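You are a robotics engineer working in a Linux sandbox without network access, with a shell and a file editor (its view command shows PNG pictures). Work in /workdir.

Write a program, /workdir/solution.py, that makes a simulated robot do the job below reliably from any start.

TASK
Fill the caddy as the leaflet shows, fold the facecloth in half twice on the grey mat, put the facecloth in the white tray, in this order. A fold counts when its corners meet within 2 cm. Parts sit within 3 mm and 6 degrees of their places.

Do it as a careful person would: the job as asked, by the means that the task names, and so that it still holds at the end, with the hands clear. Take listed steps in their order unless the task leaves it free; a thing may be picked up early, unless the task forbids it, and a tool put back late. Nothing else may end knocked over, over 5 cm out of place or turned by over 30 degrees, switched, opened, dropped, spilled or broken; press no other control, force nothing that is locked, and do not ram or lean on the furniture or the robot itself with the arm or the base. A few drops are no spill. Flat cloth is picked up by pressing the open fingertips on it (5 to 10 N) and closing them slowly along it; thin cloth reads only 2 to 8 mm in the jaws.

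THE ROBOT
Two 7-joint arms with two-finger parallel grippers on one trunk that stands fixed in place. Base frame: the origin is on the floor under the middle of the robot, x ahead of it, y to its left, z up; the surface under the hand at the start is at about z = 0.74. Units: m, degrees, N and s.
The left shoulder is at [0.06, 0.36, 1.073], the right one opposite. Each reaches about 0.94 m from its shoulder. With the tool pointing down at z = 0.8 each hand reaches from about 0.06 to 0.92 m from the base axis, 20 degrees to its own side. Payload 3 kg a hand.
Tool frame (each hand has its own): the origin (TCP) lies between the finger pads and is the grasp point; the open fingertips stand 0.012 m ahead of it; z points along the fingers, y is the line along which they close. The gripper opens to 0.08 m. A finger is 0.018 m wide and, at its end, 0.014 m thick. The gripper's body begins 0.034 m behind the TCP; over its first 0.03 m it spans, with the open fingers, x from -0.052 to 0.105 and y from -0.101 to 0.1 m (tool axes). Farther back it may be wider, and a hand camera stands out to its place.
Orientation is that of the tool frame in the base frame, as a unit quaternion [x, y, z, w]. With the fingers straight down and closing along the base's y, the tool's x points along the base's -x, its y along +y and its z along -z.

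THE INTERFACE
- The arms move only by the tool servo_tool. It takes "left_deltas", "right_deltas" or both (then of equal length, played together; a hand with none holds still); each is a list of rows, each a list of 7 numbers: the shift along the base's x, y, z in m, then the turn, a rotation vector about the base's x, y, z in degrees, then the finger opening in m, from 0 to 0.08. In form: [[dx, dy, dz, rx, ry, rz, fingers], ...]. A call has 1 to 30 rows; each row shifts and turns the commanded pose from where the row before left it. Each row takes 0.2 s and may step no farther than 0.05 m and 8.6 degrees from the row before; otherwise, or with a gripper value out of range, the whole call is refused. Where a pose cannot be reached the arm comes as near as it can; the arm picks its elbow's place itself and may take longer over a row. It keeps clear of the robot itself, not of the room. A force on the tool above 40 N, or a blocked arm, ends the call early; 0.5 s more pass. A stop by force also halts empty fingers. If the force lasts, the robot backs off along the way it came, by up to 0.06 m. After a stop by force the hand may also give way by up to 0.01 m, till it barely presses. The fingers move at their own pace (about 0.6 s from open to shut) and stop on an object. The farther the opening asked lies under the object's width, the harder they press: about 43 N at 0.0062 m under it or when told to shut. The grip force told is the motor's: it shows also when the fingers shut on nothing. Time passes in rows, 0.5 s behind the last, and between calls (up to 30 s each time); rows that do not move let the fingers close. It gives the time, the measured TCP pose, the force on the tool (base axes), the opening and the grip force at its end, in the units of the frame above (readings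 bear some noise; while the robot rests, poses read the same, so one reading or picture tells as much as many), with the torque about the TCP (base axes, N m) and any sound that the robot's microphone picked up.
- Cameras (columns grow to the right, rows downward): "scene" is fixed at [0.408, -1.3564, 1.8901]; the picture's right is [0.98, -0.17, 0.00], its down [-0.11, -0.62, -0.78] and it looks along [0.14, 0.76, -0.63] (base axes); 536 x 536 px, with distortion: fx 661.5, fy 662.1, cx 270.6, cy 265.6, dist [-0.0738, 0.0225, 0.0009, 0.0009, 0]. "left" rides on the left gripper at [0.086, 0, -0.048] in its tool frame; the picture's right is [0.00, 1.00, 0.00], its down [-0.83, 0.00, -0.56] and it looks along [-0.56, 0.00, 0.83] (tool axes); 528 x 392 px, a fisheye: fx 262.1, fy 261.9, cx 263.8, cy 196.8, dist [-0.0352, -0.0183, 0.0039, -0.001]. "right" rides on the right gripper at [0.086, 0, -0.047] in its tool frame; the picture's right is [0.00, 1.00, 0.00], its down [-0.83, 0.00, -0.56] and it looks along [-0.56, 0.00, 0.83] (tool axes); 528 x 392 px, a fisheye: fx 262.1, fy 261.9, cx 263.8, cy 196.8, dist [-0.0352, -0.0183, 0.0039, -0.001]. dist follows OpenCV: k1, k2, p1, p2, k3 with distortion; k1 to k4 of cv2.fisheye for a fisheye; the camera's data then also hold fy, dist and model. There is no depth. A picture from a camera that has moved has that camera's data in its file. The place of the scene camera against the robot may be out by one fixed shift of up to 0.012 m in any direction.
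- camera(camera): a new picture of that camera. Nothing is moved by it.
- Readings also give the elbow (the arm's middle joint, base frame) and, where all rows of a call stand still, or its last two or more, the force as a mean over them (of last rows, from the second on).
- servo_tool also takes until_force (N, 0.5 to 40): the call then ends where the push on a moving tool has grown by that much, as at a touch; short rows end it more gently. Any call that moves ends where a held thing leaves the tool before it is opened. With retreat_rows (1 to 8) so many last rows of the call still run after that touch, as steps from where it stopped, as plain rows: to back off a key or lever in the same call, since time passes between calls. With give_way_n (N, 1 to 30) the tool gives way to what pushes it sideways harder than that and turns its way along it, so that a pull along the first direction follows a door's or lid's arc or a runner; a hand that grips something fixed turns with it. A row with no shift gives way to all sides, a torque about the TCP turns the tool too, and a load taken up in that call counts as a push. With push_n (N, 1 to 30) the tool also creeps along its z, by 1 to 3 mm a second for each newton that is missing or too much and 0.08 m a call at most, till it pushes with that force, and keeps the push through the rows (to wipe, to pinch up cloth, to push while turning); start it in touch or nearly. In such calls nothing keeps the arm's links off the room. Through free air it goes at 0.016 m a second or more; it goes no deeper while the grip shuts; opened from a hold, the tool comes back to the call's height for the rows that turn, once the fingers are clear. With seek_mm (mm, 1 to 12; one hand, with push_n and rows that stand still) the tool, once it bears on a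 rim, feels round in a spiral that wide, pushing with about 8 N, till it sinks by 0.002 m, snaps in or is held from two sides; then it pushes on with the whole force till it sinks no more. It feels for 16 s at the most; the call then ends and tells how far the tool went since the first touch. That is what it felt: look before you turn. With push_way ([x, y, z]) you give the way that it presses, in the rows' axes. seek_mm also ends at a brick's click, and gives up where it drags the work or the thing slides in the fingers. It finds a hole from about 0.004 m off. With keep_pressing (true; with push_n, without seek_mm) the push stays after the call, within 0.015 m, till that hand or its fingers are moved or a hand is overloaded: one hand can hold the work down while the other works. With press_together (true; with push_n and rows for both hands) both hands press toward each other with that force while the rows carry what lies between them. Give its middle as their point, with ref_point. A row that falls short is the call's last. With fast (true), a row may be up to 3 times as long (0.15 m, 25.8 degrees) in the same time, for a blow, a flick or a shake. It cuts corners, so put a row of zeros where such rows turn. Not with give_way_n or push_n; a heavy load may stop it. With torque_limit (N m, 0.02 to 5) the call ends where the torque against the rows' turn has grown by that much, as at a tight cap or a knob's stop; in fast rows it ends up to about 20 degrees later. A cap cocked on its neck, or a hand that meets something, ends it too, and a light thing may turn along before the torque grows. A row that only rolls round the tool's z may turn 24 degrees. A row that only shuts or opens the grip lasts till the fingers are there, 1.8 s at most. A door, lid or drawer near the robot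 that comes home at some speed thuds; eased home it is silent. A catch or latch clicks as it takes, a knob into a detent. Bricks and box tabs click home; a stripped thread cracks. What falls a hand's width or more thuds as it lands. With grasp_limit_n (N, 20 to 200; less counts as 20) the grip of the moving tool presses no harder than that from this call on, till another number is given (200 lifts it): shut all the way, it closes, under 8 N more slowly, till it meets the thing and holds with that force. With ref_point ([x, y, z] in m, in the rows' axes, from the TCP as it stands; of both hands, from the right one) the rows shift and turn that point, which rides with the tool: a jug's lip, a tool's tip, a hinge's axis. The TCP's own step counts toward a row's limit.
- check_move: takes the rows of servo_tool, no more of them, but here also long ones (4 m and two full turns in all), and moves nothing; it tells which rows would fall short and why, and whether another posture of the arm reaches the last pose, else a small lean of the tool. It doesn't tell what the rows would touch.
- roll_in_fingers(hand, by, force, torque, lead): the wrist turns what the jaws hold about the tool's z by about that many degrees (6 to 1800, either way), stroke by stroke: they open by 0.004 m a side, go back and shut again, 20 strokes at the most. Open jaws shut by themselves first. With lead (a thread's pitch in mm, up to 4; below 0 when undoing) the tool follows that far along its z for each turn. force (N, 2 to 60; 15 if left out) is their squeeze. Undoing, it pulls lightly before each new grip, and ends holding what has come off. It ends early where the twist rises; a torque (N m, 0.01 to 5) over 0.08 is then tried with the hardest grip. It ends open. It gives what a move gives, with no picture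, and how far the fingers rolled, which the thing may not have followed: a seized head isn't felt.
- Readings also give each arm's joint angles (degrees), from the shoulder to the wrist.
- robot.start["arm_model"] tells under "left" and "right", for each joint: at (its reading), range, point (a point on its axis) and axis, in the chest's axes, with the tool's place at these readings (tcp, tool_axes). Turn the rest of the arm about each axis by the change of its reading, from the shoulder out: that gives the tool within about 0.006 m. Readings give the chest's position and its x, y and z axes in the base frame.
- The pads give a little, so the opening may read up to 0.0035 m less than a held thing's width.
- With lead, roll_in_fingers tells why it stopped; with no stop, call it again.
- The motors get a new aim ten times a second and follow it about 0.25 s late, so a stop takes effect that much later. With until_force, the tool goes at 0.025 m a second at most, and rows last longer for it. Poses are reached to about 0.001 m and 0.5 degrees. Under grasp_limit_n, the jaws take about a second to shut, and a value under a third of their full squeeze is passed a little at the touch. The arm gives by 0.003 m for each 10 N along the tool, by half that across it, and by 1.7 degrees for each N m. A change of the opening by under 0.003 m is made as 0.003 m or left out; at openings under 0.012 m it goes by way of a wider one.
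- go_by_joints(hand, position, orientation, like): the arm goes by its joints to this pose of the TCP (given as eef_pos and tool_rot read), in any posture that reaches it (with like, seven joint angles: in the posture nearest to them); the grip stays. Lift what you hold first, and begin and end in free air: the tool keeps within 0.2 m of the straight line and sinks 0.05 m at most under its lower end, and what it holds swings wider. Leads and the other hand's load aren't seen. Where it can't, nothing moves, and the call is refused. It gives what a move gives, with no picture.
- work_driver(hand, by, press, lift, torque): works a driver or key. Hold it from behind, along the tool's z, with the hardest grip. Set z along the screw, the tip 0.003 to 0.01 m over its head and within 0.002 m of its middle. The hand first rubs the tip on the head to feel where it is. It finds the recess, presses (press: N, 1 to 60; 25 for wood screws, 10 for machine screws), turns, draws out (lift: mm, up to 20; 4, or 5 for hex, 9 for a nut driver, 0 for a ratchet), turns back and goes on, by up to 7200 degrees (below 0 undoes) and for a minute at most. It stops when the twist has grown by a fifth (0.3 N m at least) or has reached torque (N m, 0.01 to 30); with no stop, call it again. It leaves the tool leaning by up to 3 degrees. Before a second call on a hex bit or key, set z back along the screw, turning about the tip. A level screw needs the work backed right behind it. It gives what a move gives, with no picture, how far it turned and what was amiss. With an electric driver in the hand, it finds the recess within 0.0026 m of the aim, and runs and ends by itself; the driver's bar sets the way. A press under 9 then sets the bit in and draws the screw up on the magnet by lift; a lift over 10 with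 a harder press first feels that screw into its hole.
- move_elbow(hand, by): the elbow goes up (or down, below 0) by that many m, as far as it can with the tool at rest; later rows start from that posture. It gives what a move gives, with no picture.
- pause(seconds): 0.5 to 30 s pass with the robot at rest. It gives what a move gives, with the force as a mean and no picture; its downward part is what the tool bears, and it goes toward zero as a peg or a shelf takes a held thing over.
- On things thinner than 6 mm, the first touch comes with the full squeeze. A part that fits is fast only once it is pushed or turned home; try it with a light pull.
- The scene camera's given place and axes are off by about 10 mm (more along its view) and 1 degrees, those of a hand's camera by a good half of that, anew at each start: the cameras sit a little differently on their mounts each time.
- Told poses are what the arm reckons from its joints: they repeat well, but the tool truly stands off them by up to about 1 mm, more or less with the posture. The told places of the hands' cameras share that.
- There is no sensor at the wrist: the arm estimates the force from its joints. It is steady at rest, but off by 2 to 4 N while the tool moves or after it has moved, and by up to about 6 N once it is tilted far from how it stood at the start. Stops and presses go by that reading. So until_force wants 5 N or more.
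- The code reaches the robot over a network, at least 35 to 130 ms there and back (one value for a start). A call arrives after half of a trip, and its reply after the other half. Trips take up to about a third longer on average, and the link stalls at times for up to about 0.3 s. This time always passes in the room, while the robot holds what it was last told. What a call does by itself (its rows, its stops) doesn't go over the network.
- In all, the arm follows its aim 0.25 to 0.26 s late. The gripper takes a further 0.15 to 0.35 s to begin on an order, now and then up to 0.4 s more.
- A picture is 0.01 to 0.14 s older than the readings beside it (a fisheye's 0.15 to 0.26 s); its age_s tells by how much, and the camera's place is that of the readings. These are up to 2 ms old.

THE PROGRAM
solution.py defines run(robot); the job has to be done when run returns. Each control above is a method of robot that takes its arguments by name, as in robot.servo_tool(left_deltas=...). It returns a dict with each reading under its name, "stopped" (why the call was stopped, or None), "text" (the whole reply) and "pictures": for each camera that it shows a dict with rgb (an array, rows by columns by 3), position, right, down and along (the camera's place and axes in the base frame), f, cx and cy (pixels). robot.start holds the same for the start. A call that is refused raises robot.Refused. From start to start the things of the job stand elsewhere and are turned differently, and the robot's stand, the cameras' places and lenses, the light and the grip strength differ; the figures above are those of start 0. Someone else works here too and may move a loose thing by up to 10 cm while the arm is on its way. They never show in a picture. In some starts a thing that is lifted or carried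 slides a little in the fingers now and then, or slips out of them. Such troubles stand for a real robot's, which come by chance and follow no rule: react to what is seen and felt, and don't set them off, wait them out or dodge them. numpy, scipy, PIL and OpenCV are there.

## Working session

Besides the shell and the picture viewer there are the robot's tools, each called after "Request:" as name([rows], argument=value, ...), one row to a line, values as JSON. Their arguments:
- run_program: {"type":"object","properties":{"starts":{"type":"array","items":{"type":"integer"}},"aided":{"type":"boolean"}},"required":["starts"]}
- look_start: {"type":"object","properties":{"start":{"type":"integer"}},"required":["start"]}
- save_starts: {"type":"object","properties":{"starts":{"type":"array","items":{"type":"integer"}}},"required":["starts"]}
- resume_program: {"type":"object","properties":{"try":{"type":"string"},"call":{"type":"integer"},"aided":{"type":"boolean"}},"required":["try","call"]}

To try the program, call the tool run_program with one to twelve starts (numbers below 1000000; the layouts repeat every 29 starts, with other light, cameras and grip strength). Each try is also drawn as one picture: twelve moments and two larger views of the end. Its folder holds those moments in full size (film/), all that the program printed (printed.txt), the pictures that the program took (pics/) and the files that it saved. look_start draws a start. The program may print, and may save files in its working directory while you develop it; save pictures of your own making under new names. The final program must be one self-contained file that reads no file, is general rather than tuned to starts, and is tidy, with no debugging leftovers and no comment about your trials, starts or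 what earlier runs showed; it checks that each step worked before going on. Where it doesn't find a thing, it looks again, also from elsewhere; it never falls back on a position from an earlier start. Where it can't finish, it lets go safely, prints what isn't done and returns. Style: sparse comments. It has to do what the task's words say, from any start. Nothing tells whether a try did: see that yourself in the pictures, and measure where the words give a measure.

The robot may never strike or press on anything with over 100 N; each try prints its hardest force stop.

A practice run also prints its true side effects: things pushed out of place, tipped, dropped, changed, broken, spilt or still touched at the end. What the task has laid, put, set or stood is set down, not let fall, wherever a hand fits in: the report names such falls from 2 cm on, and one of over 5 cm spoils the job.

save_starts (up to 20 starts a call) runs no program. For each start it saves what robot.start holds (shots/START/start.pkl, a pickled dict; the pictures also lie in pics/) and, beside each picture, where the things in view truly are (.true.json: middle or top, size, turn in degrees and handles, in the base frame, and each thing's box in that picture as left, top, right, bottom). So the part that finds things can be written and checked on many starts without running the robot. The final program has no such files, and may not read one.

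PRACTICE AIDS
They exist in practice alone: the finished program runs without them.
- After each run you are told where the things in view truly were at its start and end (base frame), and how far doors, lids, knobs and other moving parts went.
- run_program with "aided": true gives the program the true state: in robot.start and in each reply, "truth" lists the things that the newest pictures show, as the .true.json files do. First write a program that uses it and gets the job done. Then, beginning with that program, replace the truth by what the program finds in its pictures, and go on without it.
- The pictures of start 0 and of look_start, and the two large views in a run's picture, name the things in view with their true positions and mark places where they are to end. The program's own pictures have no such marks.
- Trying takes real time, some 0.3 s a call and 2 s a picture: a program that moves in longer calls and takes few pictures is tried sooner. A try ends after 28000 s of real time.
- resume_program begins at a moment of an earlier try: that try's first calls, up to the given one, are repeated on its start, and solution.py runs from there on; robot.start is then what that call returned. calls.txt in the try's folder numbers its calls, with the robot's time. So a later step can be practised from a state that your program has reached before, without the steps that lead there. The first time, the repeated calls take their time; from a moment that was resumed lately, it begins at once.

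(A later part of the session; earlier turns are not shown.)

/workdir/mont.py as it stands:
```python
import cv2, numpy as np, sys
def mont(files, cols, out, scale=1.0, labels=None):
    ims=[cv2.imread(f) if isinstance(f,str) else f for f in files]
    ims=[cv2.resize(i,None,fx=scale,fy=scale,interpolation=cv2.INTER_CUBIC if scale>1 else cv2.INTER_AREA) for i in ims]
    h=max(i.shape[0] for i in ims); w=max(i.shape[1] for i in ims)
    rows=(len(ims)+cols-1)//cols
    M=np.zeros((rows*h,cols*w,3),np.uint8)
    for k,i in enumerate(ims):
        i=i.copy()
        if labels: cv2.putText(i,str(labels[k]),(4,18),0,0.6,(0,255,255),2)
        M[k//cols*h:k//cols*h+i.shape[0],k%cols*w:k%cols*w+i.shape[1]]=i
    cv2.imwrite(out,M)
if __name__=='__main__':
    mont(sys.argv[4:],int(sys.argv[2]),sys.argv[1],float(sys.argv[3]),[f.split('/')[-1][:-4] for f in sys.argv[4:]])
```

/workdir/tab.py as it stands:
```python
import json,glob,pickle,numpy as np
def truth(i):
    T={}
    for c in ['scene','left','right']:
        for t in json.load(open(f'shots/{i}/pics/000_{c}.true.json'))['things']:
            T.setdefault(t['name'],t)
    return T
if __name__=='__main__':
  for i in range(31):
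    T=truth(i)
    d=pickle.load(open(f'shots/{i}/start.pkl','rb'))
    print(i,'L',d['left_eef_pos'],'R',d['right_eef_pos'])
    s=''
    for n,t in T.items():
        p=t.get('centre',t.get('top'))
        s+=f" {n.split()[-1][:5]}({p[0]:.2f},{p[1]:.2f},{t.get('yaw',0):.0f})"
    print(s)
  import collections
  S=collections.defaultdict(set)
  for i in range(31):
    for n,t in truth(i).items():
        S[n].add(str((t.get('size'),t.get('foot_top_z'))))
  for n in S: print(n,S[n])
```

```bash
cd /workdir && ls && cat mk.sh && wc -l src/*.py tail.py dev.py && cat src/10_shapes.py
```

```text
__pycache__
ba.py
cam.py
col.py
corr0L.npy
crop.py
dev.py
mk.sh
mont.py
pics
runs
shots
show.py
showm.py
sideview.py
solution.py
src
start0
t.py
t1.py
t2.py
t3.py
t4.py
t5.py
t6.py
tab.py
tail.py
tr.py
trace.py
v
x1.py
x2.py
x3.py
x4.py
x5.py
x6.py
x7.py
x8.py
x9.py
xb2.py
xbase.py
xcloth.py
xkey.py
#!/bin/sh
cd /workdir; cat src/*.py "$@" tail.py > solution.py; python3 -m py_compile solution.py
  121 src/10_shapes.py
  213 src/20_vision.py
   98 src/25_search.py
  103 src/30_arms.py
   79 src/40_plan.py
  239 src/50_caddy.py
    9 src/90_run.py
   32 tail.py
   42 dev.py
  936 total
"""Fill the manicure caddy, fold the facecloth twice on the mat and lay it in the tray."""
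import cv2
import numpy as np
from scipy.optimize import least_squares
from scipy.spatial.transform import Rotation as Rot

TABLE = 0.74
HANDS = ('left', 'right')
SIDE = {'left': 1, 'right': -1}
UP = np.array([0.0, 0.0, 1.0])

# Mean and spread of log(R/G), log(B/G) and log brightness, relative to the table top.
COLOURS = {
    'pink': ((0.0, 0.0, -0.15), (0.04, 0.04, 0.45)),
    'white': ((-0.13, -0.03, 0.0), (0.04, 0.045, 0.45)),
    'grey': ((-0.19, 0.045, -0.6), (0.045, 0.04, 0.35)),
    'cloth': ((0.02, 0.33, -0.7), (0.05, 0.08, 0.45)),
    'violet': ((0.12, 0.56, -0.6), (0.07, 0.09, 0.6)),
    'blue': ((-0.6, 0.36, -0.45), (0.2, 0.12, 0.5)),
    'teal': ((-0.58, -0.05, -0.8), (0.16, 0.07, 0.6)),
    'wood': ((0.08, -0.42, -0.6), (0.06, 0.1, 0.5)),
    'yellow': ((0.0, -0.9, -0.6), (0.07, 0.3, 0.45)),
    'red': ((0.55, -0.33, -0.9), (0.2, 0.16, 0.55)),
    'black': ((-0.1, -0.03, -1.8), (0.12, 0.1, 0.4)),
}

# Pockets in the caddy's frame: u, v, size, depth (mm).
POCKETS = {
    'bottle': (-84.5, 31.9, 30.4, 12), 'jar': (-22.0, 29.9, 50.4, 12),
    'block': (39.6, 31.9, (25.7, 25.7), 16), 'tub': (87.3, 31.9, 36.5, 12),
    'bowl': (-74.5, -33.6, 46.1, 8), 'dropper': (-10.1, -35.7, 25.5, 12),
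    'brush': (61.4, -33.7, (70.6, 24.9), 6),
}

# Convex pieces from the foot up: surface, z0, z1, size at z0, size at z1 (mm; a pair is a box).
SHAPES = {
    'bottle': [('blue', 0, 14, 29.5, 29.5), ('white', 14, 44, 29.5, 29.5), ('blue', 44, 55, 29.5, 29.5),
               ('blue', 55, 63, 29.5, 18), ('white', 63, 86, 18.3, 18.3)],
    'jar': [('glass', 0, 50, 50, 50), ('white', 3, 33, 41, 41), ('light', 33, 33, 41, 41)],
    'block': [('violet', 0, 85, (25, 25), (25, 25))],
    'tub': [('yellow', 0, 14, 36, 36), ('white', 14, 36, 36, 36), ('yellow', 36, 39, 36, 36),
            ('white', 39, 52, 37, 37)],
    'bowl': [('glaze', 0, 33, 44, 50), ('teal', 33, 35, 55, 55)],
    'dropper': [('red', 0, 11, 25, 25), ('label', 11, 31, 25, 25), ('red', 31, 38, 25, 25),
                ('red', 38, 45, 25, 14), ('black', 45, 54, 15, 15), ('black', 54, 70, 10, 9)],
    'brush': [('red', 0, 10, (70, 24), (70, 24)), ('white', 10, 24, (66, 21), (66, 21))],
    'lid': [('wood', 0, 7, 43, 43), ('wood', 7, 14, 52, 52), ('wood', 14, 27, 13, 13)],
    'caddy': [('wood', 0, 24, (233.4, 134.1), (233.4, 134.1))]
    + [('dark', 24, 24, size, size, (u, v)) for u, v, size, _ in POCKETS.values()],
    'mat': [('grey', 0, 0, (340, 360, 15), (340, 360, 15))],
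    'tray': [('white', 0, 30, (200, 200, 15), (200, 200, 15))],
}


def unit(v):
    return np.asarray(v, float) / np.linalg.norm(v)


def at(p, z):
    return np.array([p[0], p[1], z])


def spin(degrees):
    return Rot.from_euler('z', degrees, degrees=True)


def heading(degrees):
    return np.array([np.cos(np.radians(degrees)), np.sin(np.radians(degrees))])


def bearing(v):
    return np.degrees(np.arctan2(v[1], v[0]))


def wrap(angle, period=360):
    return (angle + period / 2) % period - period / 2


def section(size):
    """Outline of a circle, a box or a box with rounded corners, in mm."""
    if np.isscalar(size):
        return heading(np.arange(0, 360, 7.5)).T * size / 2
    radius = size[2] if len(size) > 2 else 0
    half = np.array(size[:2]) / 2 - radius
    arcs = [half * sign + radius * heading(90 * k + np.linspace(0, 90, 5 if radius else 1)).T
            for k, sign in enumerate([(1, 1), (-1, 1), (-1, -1), (1, -1)])]
    return np.vstack(arcs)


class Piece:
    def __init__(self, surface, z0, z1, size0, size1, middle=(0, 0)):
        self.surface = surface
        self.rings = np.array([np.c_[section(s) + middle, np.full(len(section(s)), z)]
                               for s, z in ((size0, z0), (size1, z1))]) / 1000


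class Thing:
    """A rigid thing: its pieces, the middle of its foot and its attitude."""

    def __init__(self, name, p=(0, 0, TABLE), q=None):
        self.name = name
        self.pieces = [Piece(*row) for row in SHAPES[name]]
        self.p = np.array(p, float)
        self.q = Rot.identity() if q is None else q
        corners = np.vstack([piece.rings.reshape(-1, 3) for piece in self.pieces])
        self.height = corners[:, 2].max()
        self.radius = np.hypot(corners[:, 0], corners[:, 1]).max()
        size = SHAPES[name][0][3]
        self.period = 0 if np.isscalar(size) else 90 if size[0] == size[1] else 180
        self.support = 0.0

    def world(self, points):
        return points @ self.q.as_matrix().T + self.p

    @property
    def yaw(self):
        return bearing(self.q.apply([1, 0, 0]))

    @property
    def tilt(self):
        return np.degrees(np.arccos(np.clip(self.q.apply(UP)[2], -1, 1)))
```

```bash
cd /workdir && cat src/20_vision.py src/25_search.py
```

```text
# How far a fit may move a thing: shifts (m) and turns (degrees) about the base axes.
ON_TABLE = (0.02, 0.02, 0, 0, 0, 15)


def log_colour(rgb):
    logs = np.log(rgb + 4)
    return np.stack([logs[..., 0] - logs[..., 1], logs[..., 2] - logs[..., 1], logs.mean(-1)], -1)


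def sample(image, uv, how=cv2.INTER_LINEAR):
    flat = uv.reshape(-1, 2).astype(np.float32)
    count = len(flat)
    maps = np.resize(flat, (-(-max(count, 1) // 1024), 1024, 2))
    out = cv2.remap(image, maps, None, how)
    return out.reshape(-1, *image.shape[2:])[:count].reshape(uv.shape[:-1] + image.shape[2:])


def box_corners(x, y, z):
    return np.array([[a, b, c] for a in x for b in y for c in z], float)


def finger_corners(opening, side):
    half = opening / 2
    tip = box_corners((-0.012, 0.012), (half - 0.001, half + 0.016), (-0.01, 0.013))
    root = box_corners((-0.013, 0.013), (half + 0.004, half + 0.028), (-0.034, -0.008))
    return np.vstack([tip, root]) * [1, side, 1]


class Eye:
    """A hand camera: the error of its mount and the colour in which it sees the table."""

    def __init__(self):
        self.error = np.zeros(6)
        self.table = None

    def set(self, error, views):
        self.error = np.array(error, float)
        for view in views:
            view.aim()


class View:
    """One fisheye picture."""

    def __init__(self, picture, eye, tool, opening):
        self.picture, self.eye, self.tool, self.opening = picture, eye, tool, opening
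        self.rgb = picture['rgb'].astype(np.float32)
        left, _, right = np.linalg.svd(np.array([picture[k] for k in ('right', 'down', 'along')]).T)
        self.told_axes = left @ right
        self.aim()
        if eye.table is None:
            eye.table = self.table_colour()
        colour = log_colour(cv2.GaussianBlur(self.rgb, (0, 0), 0.7)) - eye.table
        odds = {name: np.exp(-0.5 * (((colour - mean) / spread) ** 2).sum(-1).clip(0, 60)).astype(np.float32)
                for name, (mean, spread) in COLOURS.items()}
        total = sum(odds.values()) + 1e-6
        self.share = {name: value / total for name, value in odds.items()}
        self.share['light'] = self.share['white']
        self.share['grey'] += self.share['white']
        self.clear = self.clear_part()

    def aim(self):
        self.axes = self.told_axes @ Rot.from_rotvec(self.eye.error[3:]).as_matrix()
        self.p = np.array(self.picture['position']) + self.told_axes @ self.eye.error[:3]

    def project(self, points):
        q = (points - self.p) @ self.axes
        k = self.picture['dist']
        r = np.hypot(q[..., 0], q[..., 1]) + 1e-12
        t = np.minimum(np.arctan2(r, q[..., 2]), 1.6)
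        t2 = t * t
        scale = t * (1 + t2 * (k[0] + t2 * (k[1] + t2 * (k[2] + t2 * k[3])))) / r
        return np.stack([self.picture['f'] * scale * q[..., 0] + self.picture['cx'],
                         self.picture['fy'] * scale * q[..., 1] + self.picture['cy']], -1)

    def table_colour(self):
        x, y = np.meshgrid(np.arange(0.56, 0.88, 0.004), np.arange(-0.3, 0.3, 0.004) + self.p[1])
        rgb = sample(cv2.GaussianBlur(self.rgb, (0, 0), 1.5), self.project(np.stack([x, y, 0 * x + TABLE], -1)))
        colour = log_colour(rgb.reshape(-1, 3))
        reddish = (colour[:, 0] > 0.07) & (abs(colour[:, 1]) < 0.16) & (colour[:, 2] > 4.3)
        return np.median(colour[reddish] if reddish.any() else colour, 0)

    def fill(self, canvas, points, value):
        hull = cv2.convexHull(self.project(points).astype(np.float32))
        cv2.fillConvexPoly(canvas, np.round(hull * 16).astype(np.int32), value, shift=4)

    def clear_part(self):
        """Pixels within the lens that the gripper doesn't hide."""
        rows, columns = np.indices(self.rgb.shape[:2])
        inside = np.hypot(columns - self.picture['cx'], rows - self.picture['cy']) < 0.95 * self.picture['f']
        clear = (inside & (rows > 2) & (rows < 0.88 * len(rows))).astype(np.uint8)
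        for side in (1, -1):
            self.fill(clear, self.tool[0] + self.tool[1].apply(finger_corners(self.opening, side)), 0)
        return clear

    def paint(self, things):
        """Number of the piece seen at each pixel, and the list of pieces with their things."""
        canvas = np.zeros(self.clear.shape, np.uint8)
        pieces = [(None, None)]
        for thing in sorted(things, key=lambda t: (t.radius < 0.1, -np.linalg.norm((t.p - self.p)[:2]))):
            for piece in thing.pieces:
                self.fill(canvas, thing.world(dense(piece.rings)), len(pieces))
                pieces.append((thing, piece))
        return canvas, pieces

    def contour(self, thing, piece):
        """Points along the outline of a piece: in its own frame, in the picture, and their outward normals."""
        points = dense(piece.rings)
        uv = self.project(thing.world(points))
        corners = points[cv2.convexHull(uv.astype(np.float32), returnPoints=False)[:, 0]]
        corners = np.vstack([corners, corners[:1]])
        outline = self.project(thing.world(corners))
        along = np.r_[0, np.cumsum(np.linalg.norm(np.diff(outline, axis=0), axis=1))]
        steps = np.arange(1, along[-1] - 1, max(3, along[-1] / 150))
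        before, local, after = (np.stack([np.interp(steps + d, along, c) for c in corners.T], -1) for d in (-1, 0, 1))
        tangent = self.project(thing.world(after)) - self.project(thing.world(before))
        length = np.linalg.norm(tangent, axis=1)
        normal = tangent[:, ::-1] * [1, -1] / (length[:, None] + 1e-9)
        smooth = length > 1.9
        return local[smooth], self.project(thing.world(local))[smooth], normal[smooth]

    def edges(self, thing, scene, reach):
        """Edges found near the outline of a thing: its points, where they are seen, normals, number sought."""
        canvas, pieces = scene
        surfaces = np.array([piece.surface if piece else '' for _, piece in pieces])
        found, sought = [], 0
        for number, (owner, piece) in enumerate(pieces):
            if owner is not thing or piece.surface not in (*self.share, 'dark'):
                continue
            local, uv, normal = self.contour(thing, piece)
            inner, outer = (sample(canvas, uv + d * normal, cv2.INTER_NEAREST) for d in (-1.5, 2))
            keep = (inner == number) & (surfaces[outer] != piece.surface)
            for d in (-3, 3):
                keep &= sample(self.clear, uv + d * normal, cv2.INTER_NEAREST) > 0
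            if keep.any():
                local, uv, normal = local[keep], uv[keep], normal[keep]
                offset, good = self.step_along(uv, normal, piece.surface, reach)
                found.append(np.c_[local, uv + normal * offset[:, None], normal][good])
                sought += len(uv)
        found = np.vstack(found) if found else np.zeros((0, 7))
        return found[:, :3], found[:, 3:5], found[:, 5:], sought

    def step_along(self, uv, normal, surface, reach):
        """Distance along each normal to where the surface ends, and whether it clearly does."""
        s = np.arange(-reach - 4, reach + 4.1, 0.5)
        lines = uv[:, None] + normal[:, None] * s[:, None]
        across = normal[:, None, ::-1] * [1, -1]
        rgb = sum(sample(self.rgb, lines + d * across, cv2.INTER_CUBIC) for d in (-1, 0, 1)) / 3
        if surface in ('dark', 'light'):
            level = np.log(rgb.mean(-1).clip(1)) * (1 if surface == 'light' else -1)
            drop = (level[:, 5:-11] - level[:, 11:-5]) * 5
            drop *= sample(self.share['wood'], lines[:, 13:-3]) if surface == 'dark' else sample(
                self.share['white'], lines[:, 3:-13])
        else:
            level = sample(self.share[surface], lines)
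            drop = level[:, 3:-13] - level[:, 13:-3]
        rows = np.arange(len(uv))
        best = (drop * (1 - 0.3 * (s[8:-8] / reach) ** 2)).argmax(1) + 8
        window = rgb[rows[:, None], best[:, None] + np.arange(-8, 9)]
        contrast = window[:, 2:5].mean(1) - window[:, 12:15].mean(1)
        level = (window * contrast[:, None]).sum(-1)
        slope = level[:, :-4] - level[:, 4:]
        peak = slope[:, 2:-2].argmax(1) + 2
        a, b, c = (slope[rows, peak + d] for d in (-1, 0, 1))
        offset = s[best] + 0.5 * (peak - 6 + np.clip(0.5 * (a - c) / np.minimum(a - 2 * b + c, -1e-6), -1, 1))
        return offset, (drop[rows, best - 8] > 0.4) & (b >= a) & (b >= c)


def dense(rings):
    """The corners of a piece, with more points along long edges, which the lens bends."""
    following = np.roll(rings, -1, axis=1)
    count = int(np.linalg.norm(following - rings, axis=2).max() / 0.015) + 1
    return np.vstack([(rings + (following - rings) * k / count).reshape(-1, 3) for k in range(count)])


def fit(things, views, slack, reaches=(6, 3, 2), others=(), eye=None):
    """Move things (and an eye's mount) until their outlines lie on the edges seen."""
    scale = np.tile(np.array(slack) * [1, 1, 1, *[np.pi / 180] * 3], (len(things), 1))
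    scale[[thing.period == 0 for thing in things], 5] = 0
    scale = np.r_[scale.ravel(), np.array([0.01] * 3 + [0.015] * 3) * (eye is not None)]
    free = np.flatnonzero(scale)
    first = [(thing.p, thing.q) for thing in things]
    mount = eye.error if eye else None

    def apply(x):
        change = np.zeros(len(scale))
        change[free] = x * scale[free]
        for thing, (p, q), d in zip(things, first, change.reshape(-1, 6)):
            thing.p, thing.q = p + d[:3], Rot.from_rotvec(d[3:]) * q
        if eye:
            eye.set(mount + change[-6:], views)

    def misses(view, thing, local, uv, normal, _):
        return ((view.project(thing.world(local)) - uv) * normal).sum(1)

    def residuals(x):
        apply(x)
        return np.concatenate([misses(*match) for match in matches] + [x])

    x = np.zeros(len(free))
    for reach in reaches:
        matches = []
        for view in views:
            scene = view.paint([*things, *others])
            matches += [(view, thing, *view.edges(thing, scene, reach)) for thing in things]
        x = least_squares(residuals, x, loss='cauchy', f_scale=reach / 4, diff_step=1e-4, xtol=1e-3, ftol=1e-4,
                          max_nfev=15).x
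        apply(x)
    for thing in things:
        own = [match for match in matches if match[1] is thing]
        thing.support = sum((abs(misses(*m)) < 1.2).sum() for m in own) / max(sum(m[-1] for m in own), 15)


def probes(thing):
    """Points on a thing's coloured faces and, with a negative weight, just beside it."""
    rows = []
    pieces = [piece for piece in thing.pieces if piece.surface in (*COLOURS, 'light')]
    widths = [np.ptp(piece.rings[1, :, 0]) for piece in pieces]
    count = 16 if thing.radius > 0.1 else 8
    for k, piece in enumerate(pieces):
        low, high = (spaced(ring, count) for ring in piece.rings)
        outward = high * [1, 1, 0] / np.linalg.norm(high[:, :2], axis=1)[:, None]
        if high[0, 2] - low[0, 2] > 0.005:
            rows += [(piece.surface, p * [0.9, 0.9, 1], n, 1) for p, n in zip((low + high) / 2, outward)]
        if max(widths[k + 1:], default=0) < widths[k] / 2:
            inset = min(0.012, np.linalg.norm(high[:, :2], axis=1).min() / 4)
            rows += [(piece.surface, p - n * inset, UP, 1) for p, n in zip(high, outward)]
            if widths[k] > 0.55 * max(widths):
                rows += [(piece.surface, p + n * 0.012, UP, -0.6) for p, n in zip(high, outward)]
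    return rows


def spaced(ring, count):
    ring = np.vstack([ring, ring[:1]])
    along = np.r_[0, np.cumsum(np.linalg.norm(np.diff(ring, axis=0), axis=1))]
    return np.stack([np.interp(np.arange(count) * along[-1] / count, along, c) for c in ring.T], -1)


def likeness(thing, views, places, yaw):
    """How well the colours seen agree with the thing standing at each of the places."""
    sums = {}
    turn = spin(yaw).as_matrix()
    for surface, point, normal, sign in probes(thing):
        points = places + turn @ point
        total = sums.setdefault(surface, np.full((2, len(places)), [[0.05], [0.5]]))
        for view in views:
            ray = view.p - points
            uv = view.project(points)
            weight = (ray @ (turn @ normal) / np.linalg.norm(ray, axis=1)).clip(0)
            weight *= sample(view.clear, uv, cv2.INTER_NEAREST)
            share = sample(view.share[surface], uv)
            if surface == 'grey':
                share += sample(view.share['cloth'], uv)
            total += [sign * weight * share, weight * (sign > 0)]
    return np.exp(np.mean([np.log((a / b).clip(0) + 0.1) for a, b in sums.values()], 0)) - 0.1


def grid(low, high, step, z=TABLE):
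    x, y = np.meshgrid(np.arange(low[0], high[0], step), np.arange(low[1], high[1], step))
    return np.c_[x.ravel(), y.ravel(), np.full(x.size, z)]


def search(thing, views, places, step, span=None):
    """Stand the thing at the best of the places and turns; gives its likeness there."""
    for turns in (22.5, 5):
        yaws = np.arange(0, span or thing.period or 1, turns)
        scores = np.array([likeness(thing, views, places, yaw) for yaw in yaws])
        k, i = np.unravel_index(scores.argmax(), scores.shape)
        thing.p, thing.q = places[i], spin(yaws[k])
        places = grid(thing.p - 1.5 * step, thing.p + 1.6 * step, step / 3, thing.p[2])
    return scores.max()


def locate(thing, views, places, step, others=()):
    """Search the places for a thing and fit its outline. Gives whether it was found; if not, it stays as it was."""
    before = thing.p, thing.q
    for _ in range(3):
        if not len(places) or search(thing, views, places, step) < 0.3:
            break
        p, q, fits = thing.p, thing.q, []
        for turn in (0, 22, 45, -22) if thing.name == 'block' else (0,):
            thing.p, thing.q = p, spin(turn) * q
            fit([thing], views, ON_TABLE, (8, 4, 2), others)
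            fits.append((thing.support, thing.p, thing.q))
        thing.support, thing.p, thing.q = max(fits, key=lambda result: result[0])
        if thing.support > 0.35:
            return True
        places = places[np.linalg.norm(places - p, axis=1) > 0.03]
    thing.p, thing.q = before
    return False


def calibrate(eye, views, target, places, spans, others=()):
    """Find the target, and from its outline in several views the error of the camera's mount."""
    guesses = []
    for along in (0, -0.014, 0.014):
        eye.set([0, 0, along, 0, 0, 0], views)
        guesses.append((search(target, views[:3], places, 0.014, spans[0]), eye.error, target.p, target.q))
    _, error, p, q = max(guesses, key=lambda guess: guess[0])
    fits = []
    for turn in spans[1]:
        eye.set(error, views)
        target.p, target.q = p, spin(turn) * q
        fit([target], views, ON_TABLE, (18, 12, 7, 4, 2, 2), others, eye)
        fits.append((target.support, eye.error, target.p, target.q))
    target.support, error, target.p, target.q = max(fits, key=lambda result: result[0])
    eye.set(error, views)
    for view in views:
        view.clear = view.clear_part()
```

```bash
cd /workdir && cat src/30_arms.py src/40_plan.py
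```

```text
class Trouble(Exception):
    """A step that didn't work."""


def attitude(yaw=0.0, pitch=0.0):
    """Fingers down and closing along y, then leaning away from the camera's side and turned about the vertical."""
    return Rot.from_euler('ZY', [yaw, -pitch], degrees=True) * Rot.from_quat([0, 1, 0, 0])


def leaning(q, towards, degrees):
    """The attitude q with the wrist moved over towards a level direction."""
    return Rot.from_rotvec(np.radians(degrees) * np.array([-towards[1], towards[0], 0])) * q


def shoulder(hand):
    return np.array([0.06, 0.36 * SIDE[hand], 1.073])


def spare_reach(hand, p, q):
    fingers = q.apply(UP)
    wrist = p - 0.207 * fingers - shoulder(hand)
    along = (wrist * fingers).sum(-1)
    across = np.sqrt(np.maximum((wrist ** 2).sum(-1) - along ** 2, 0))
    return 0.708 - np.hypot(along, across - 0.088)


def yaw_of(hand, q):
    """The turn of a hand about the vertical, within the range of its wrist."""
    middle = -40 * SIDE[hand]
    return wrap(bearing(q.apply([0, 1, 0])) - 90 - middle) + middle


class Arms:
    """Moves both hands through absolute poses and takes their pictures."""

    def __init__(self, robot):
        self.robot = robot
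        self.state = robot.start
        self.aim = {hand: self.pose(hand) for hand in HANDS}
        self.asked = {hand: 0.08 for hand in HANDS}
        self.eyes = {hand: Eye() for hand in HANDS}

    def pose(self, hand):
        return np.array(self.state[hand + '_eef_pos']), Rot.from_quat(self.state[hand + '_tool_rot'])

    def opening(self, hand):
        return self.state[hand + '_opening']

    def look(self, hand):
        picture = self.robot.camera(camera=hand)['pictures'][hand]
        return View(picture, self.eyes[hand], self.pose(hand), self.opening(hand))

    def rows(self, paths, step, rest):
        rows = {hand: [] for hand in paths}
        for leg in zip(*paths.values()):
            plans, count = {}, 1
            for hand, (p, q, opening) in zip(paths, leg):
                p0, q0 = self.aim[hand]
                p, q = p0 if p is None else np.array(p, float), q0 if q is None else q
                turn = yaw_of(hand, q) - yaw_of(hand, q0)
                lean = (spin(-turn) * q * q0.inv()).as_rotvec()
                angle = np.hypot(turn, np.degrees(np.linalg.norm(lean))) + 0.1 * abs(turn) * np.linalg.norm(lean)
                count = max(count, int(np.ceil(max(np.linalg.norm(p - p0) / step, angle / 7.5) - 1e-6)))
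                plans[hand] = (p - p0, q0, turn, lean)
                self.aim[hand] = (p, q)
                if opening is not None:
                    self.asked[hand] = float(np.clip(opening, 0, 0.08))
            for hand, (shift, q0, turn, lean) in plans.items():
                way = [spin(turn * t) * Rot.from_rotvec(lean * t) * q0 for t in np.linspace(0, 1, count + 1)]
                rows[hand] += [[*(shift / count), *(b * a.inv()).as_rotvec(degrees=True), self.asked[hand]]
                               for a, b in zip(way, way[1:])]
        return {hand: rows[hand] + [[0] * 6 + [self.asked[hand]]] * rest for hand in paths}

    def move(self, paths, step=0.04, rest=0, **options):
        """Follow waypoints (position, attitude, opening; None keeps it). Gives why it ended early, or None."""
        rows = self.rows(paths, step, rest)
        for i in range(0, len(rows[next(iter(paths))]), 30):
            self.state = self.robot.servo_tool(**{hand + '_deltas': rows[hand][i:i + 30] for hand in paths}, **options)
            if self.state['stopped']:
                break
        why = self.state['stopped']
        for hand in paths:
            p, q = self.pose(hand)
            off = np.linalg.norm(p - self.aim[hand][0])
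            free = np.linalg.norm(self.state[hand + '_contact_force']) < 5
            if 'push_n' not in options and (off > 0.008 or (q * self.aim[hand][1].inv()).magnitude() > 0.07):
                why = why or 'the arm fell short'
            if why or 'push_n' in options or (free and off > 0.0015):
                self.aim[hand] = (p, q)
        return why

    def go(self, hand, p=None, q=None, opening=None, **options):
        return self.move({hand: [(p, q, opening)]}, **options)

    def travel(self, paths, **options):
        why = self.move(paths, **options)
        if why:
            raise Trouble(why)

    def shift(self, hand, by, **options):
        return self.go(hand, self.aim[hand][0] + by, **options)


# Ways to hold each thing: height of the grip over its foot, width there, turn of the hand against the thing,
# and how far from its middle (m, degrees).
GRIPS = {
    'bottle': [(0.076, 0.018, 0, 0)], 'jar': [(0.042, 0.05, 0, 0)], 'block': [(0.072, 0.025, 0, 0)],
    'tub': [(0.044, 0.037, 0, 0)], 'lid': [(0.029, 0.013, 0, 0)], 'dropper': [(0.055, 0.015, 0, 0)],
    'bowl': [(0.036, 0.056, 0, 0)],
    'brush': [(0.026, 0.066, 90, -0.004), (0.026, 0.021, 0, 0.021), (0.026, 0.021, 0, -0.021)],
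}


def hand_points(opening):
    """Points over the underside of the gripper, its camera and its fingers, in the tool's frame."""
    half = opening / 2
    parts = [((-0.022, 0.022), (-0.102, 0.102), -0.034), ((-0.033, 0.033), (-0.04, 0.04), -0.055),
             ((-0.053, -0.02), (-0.016, 0.016), -0.038), ((0.072, 0.108), (-0.016, 0.016), -0.042),
             ((0.02, 0.072), (-0.016, 0.016), -0.05)]
    for side in (1, -1):
        parts += [((-0.011, 0.011), (side * half, side * (half + 0.015)), 0.012),
                  ((-0.011, 0.011), (side * half, side * (half + 0.027)), -0.01)]
    return np.vstack([box_corners(*(np.linspace(a, b, int(abs(b - a) / 0.012) + 2) for a, b in (x, y)), [z])
                      for x, y, z in parts])


def gap(points, things):
    """Distance from each point to the nearest of the things, below zero inside one."""
    nearest = np.ones(points.shape[:-1])
    for thing in things:
        local = (points - thing.p) @ thing.q.as_matrix()
        for piece in thing.pieces:
            half = np.ptp(piece.rings[0, :, :2], axis=0) / 2
            if thing.period:
                outside = abs(local[..., :2] - piece.rings[0, :, :2].mean(0)) - half
                level = np.linalg.norm(outside.clip(0), axis=-1) + outside.max(-1).clip(None, 0)
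            else:
                level = np.linalg.norm(local[..., :2], axis=-1) - half[0]
            above = local[..., 2] - piece.rings[1, 0, 2]
            distance = np.hypot(level.clip(0), above.clip(0)) + np.maximum(level, above).clip(None, 0)
            nearest = np.minimum(nearest, distance)
    return nearest


def rate_poses(hand, points, foot, grip, pitch, yaws, things, back):
    """The best of the yaws for holding a thing at foot: its merit, the tool's position and its attitude."""
    height, _, _, offset = grip
    yaws = wrap(yaws + 40 * SIDE[hand]) - 40 * SIDE[hand]
    q = Rot.from_euler('z', yaws[:, None], degrees=True) * attitude(0, pitch)
    p = foot + height * UP + offset * np.c_[heading(yaws).T, 0 * yaws]
    world = np.einsum('kij,nj->kni', q.as_matrix(), points) + p[:, None]
    leaflet = (back + 0.7 * (world[..., 2] - TABLE) - world[..., 0]) * 0.8
    room = np.minimum(gap(world, things), leaflet + 0.01).min(1)
    camera = p + q.apply([0.086, 0, -0.048])
    sight = gap(foot + 0.02 * UP + (camera - foot)[:, None] * np.linspace(0.3, 0.9, 7)[:, None], things).min(1)
    wrist = SIDE[hand] * (yaws - bearing(foot - shoulder(hand)))
    merit = np.minimum(room, 0.008) * 3 + np.minimum(room, 0.02) + 0.2 * sight.clip(-0.01, 0.01) - 4e-5 * abs(wrist)
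    merit += 20 * np.minimum(spare_reach(hand, p, q), 0) - (wrist > 110) - (wrist < -195)
    best = merit.argmax()
    return merit[best], p[best], q[best], room[best]


def plan_transfer(hand, thing, goal, things, back):
    """Choose grip, lean and yaws for taking a thing and standing it at goal, clear of the other things."""
    plans = []
    for grip in GRIPS[thing.name]:
        turns = np.arange(0, 360, thing.period or 7.5)
        for pitch in (0, 5, -5, 10, -10, 15, -15, 20):
            take, put = (rate_poses(hand, hand_points(min(grip[1] + spare, 0.08)), t.p, grip, pitch,
                                    turns + (t.yaw + grip[2] if t.period else 0), things, back)
                         for t, spare in ((thing, 0.024), (goal, 0.012)))
            plans.append((take[0] + put[0] - 4e-4 * abs(pitch) - 0.2 * abs(grip[3]), grip, pitch, take, put))
    return max(plans, key=lambda plan: plan[0])


def seat_of(name, caddy):
    """The thing as it stands once it is in its place."""
    u, v, _, depth = POCKETS['jar' if name == 'lid' else name]
    rise = 0.043 if name == 'lid' else 0
    return Thing(name, caddy.world(np.array([u, v, 24 - depth]) / 1000) + rise * UP, caddy.q)
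```

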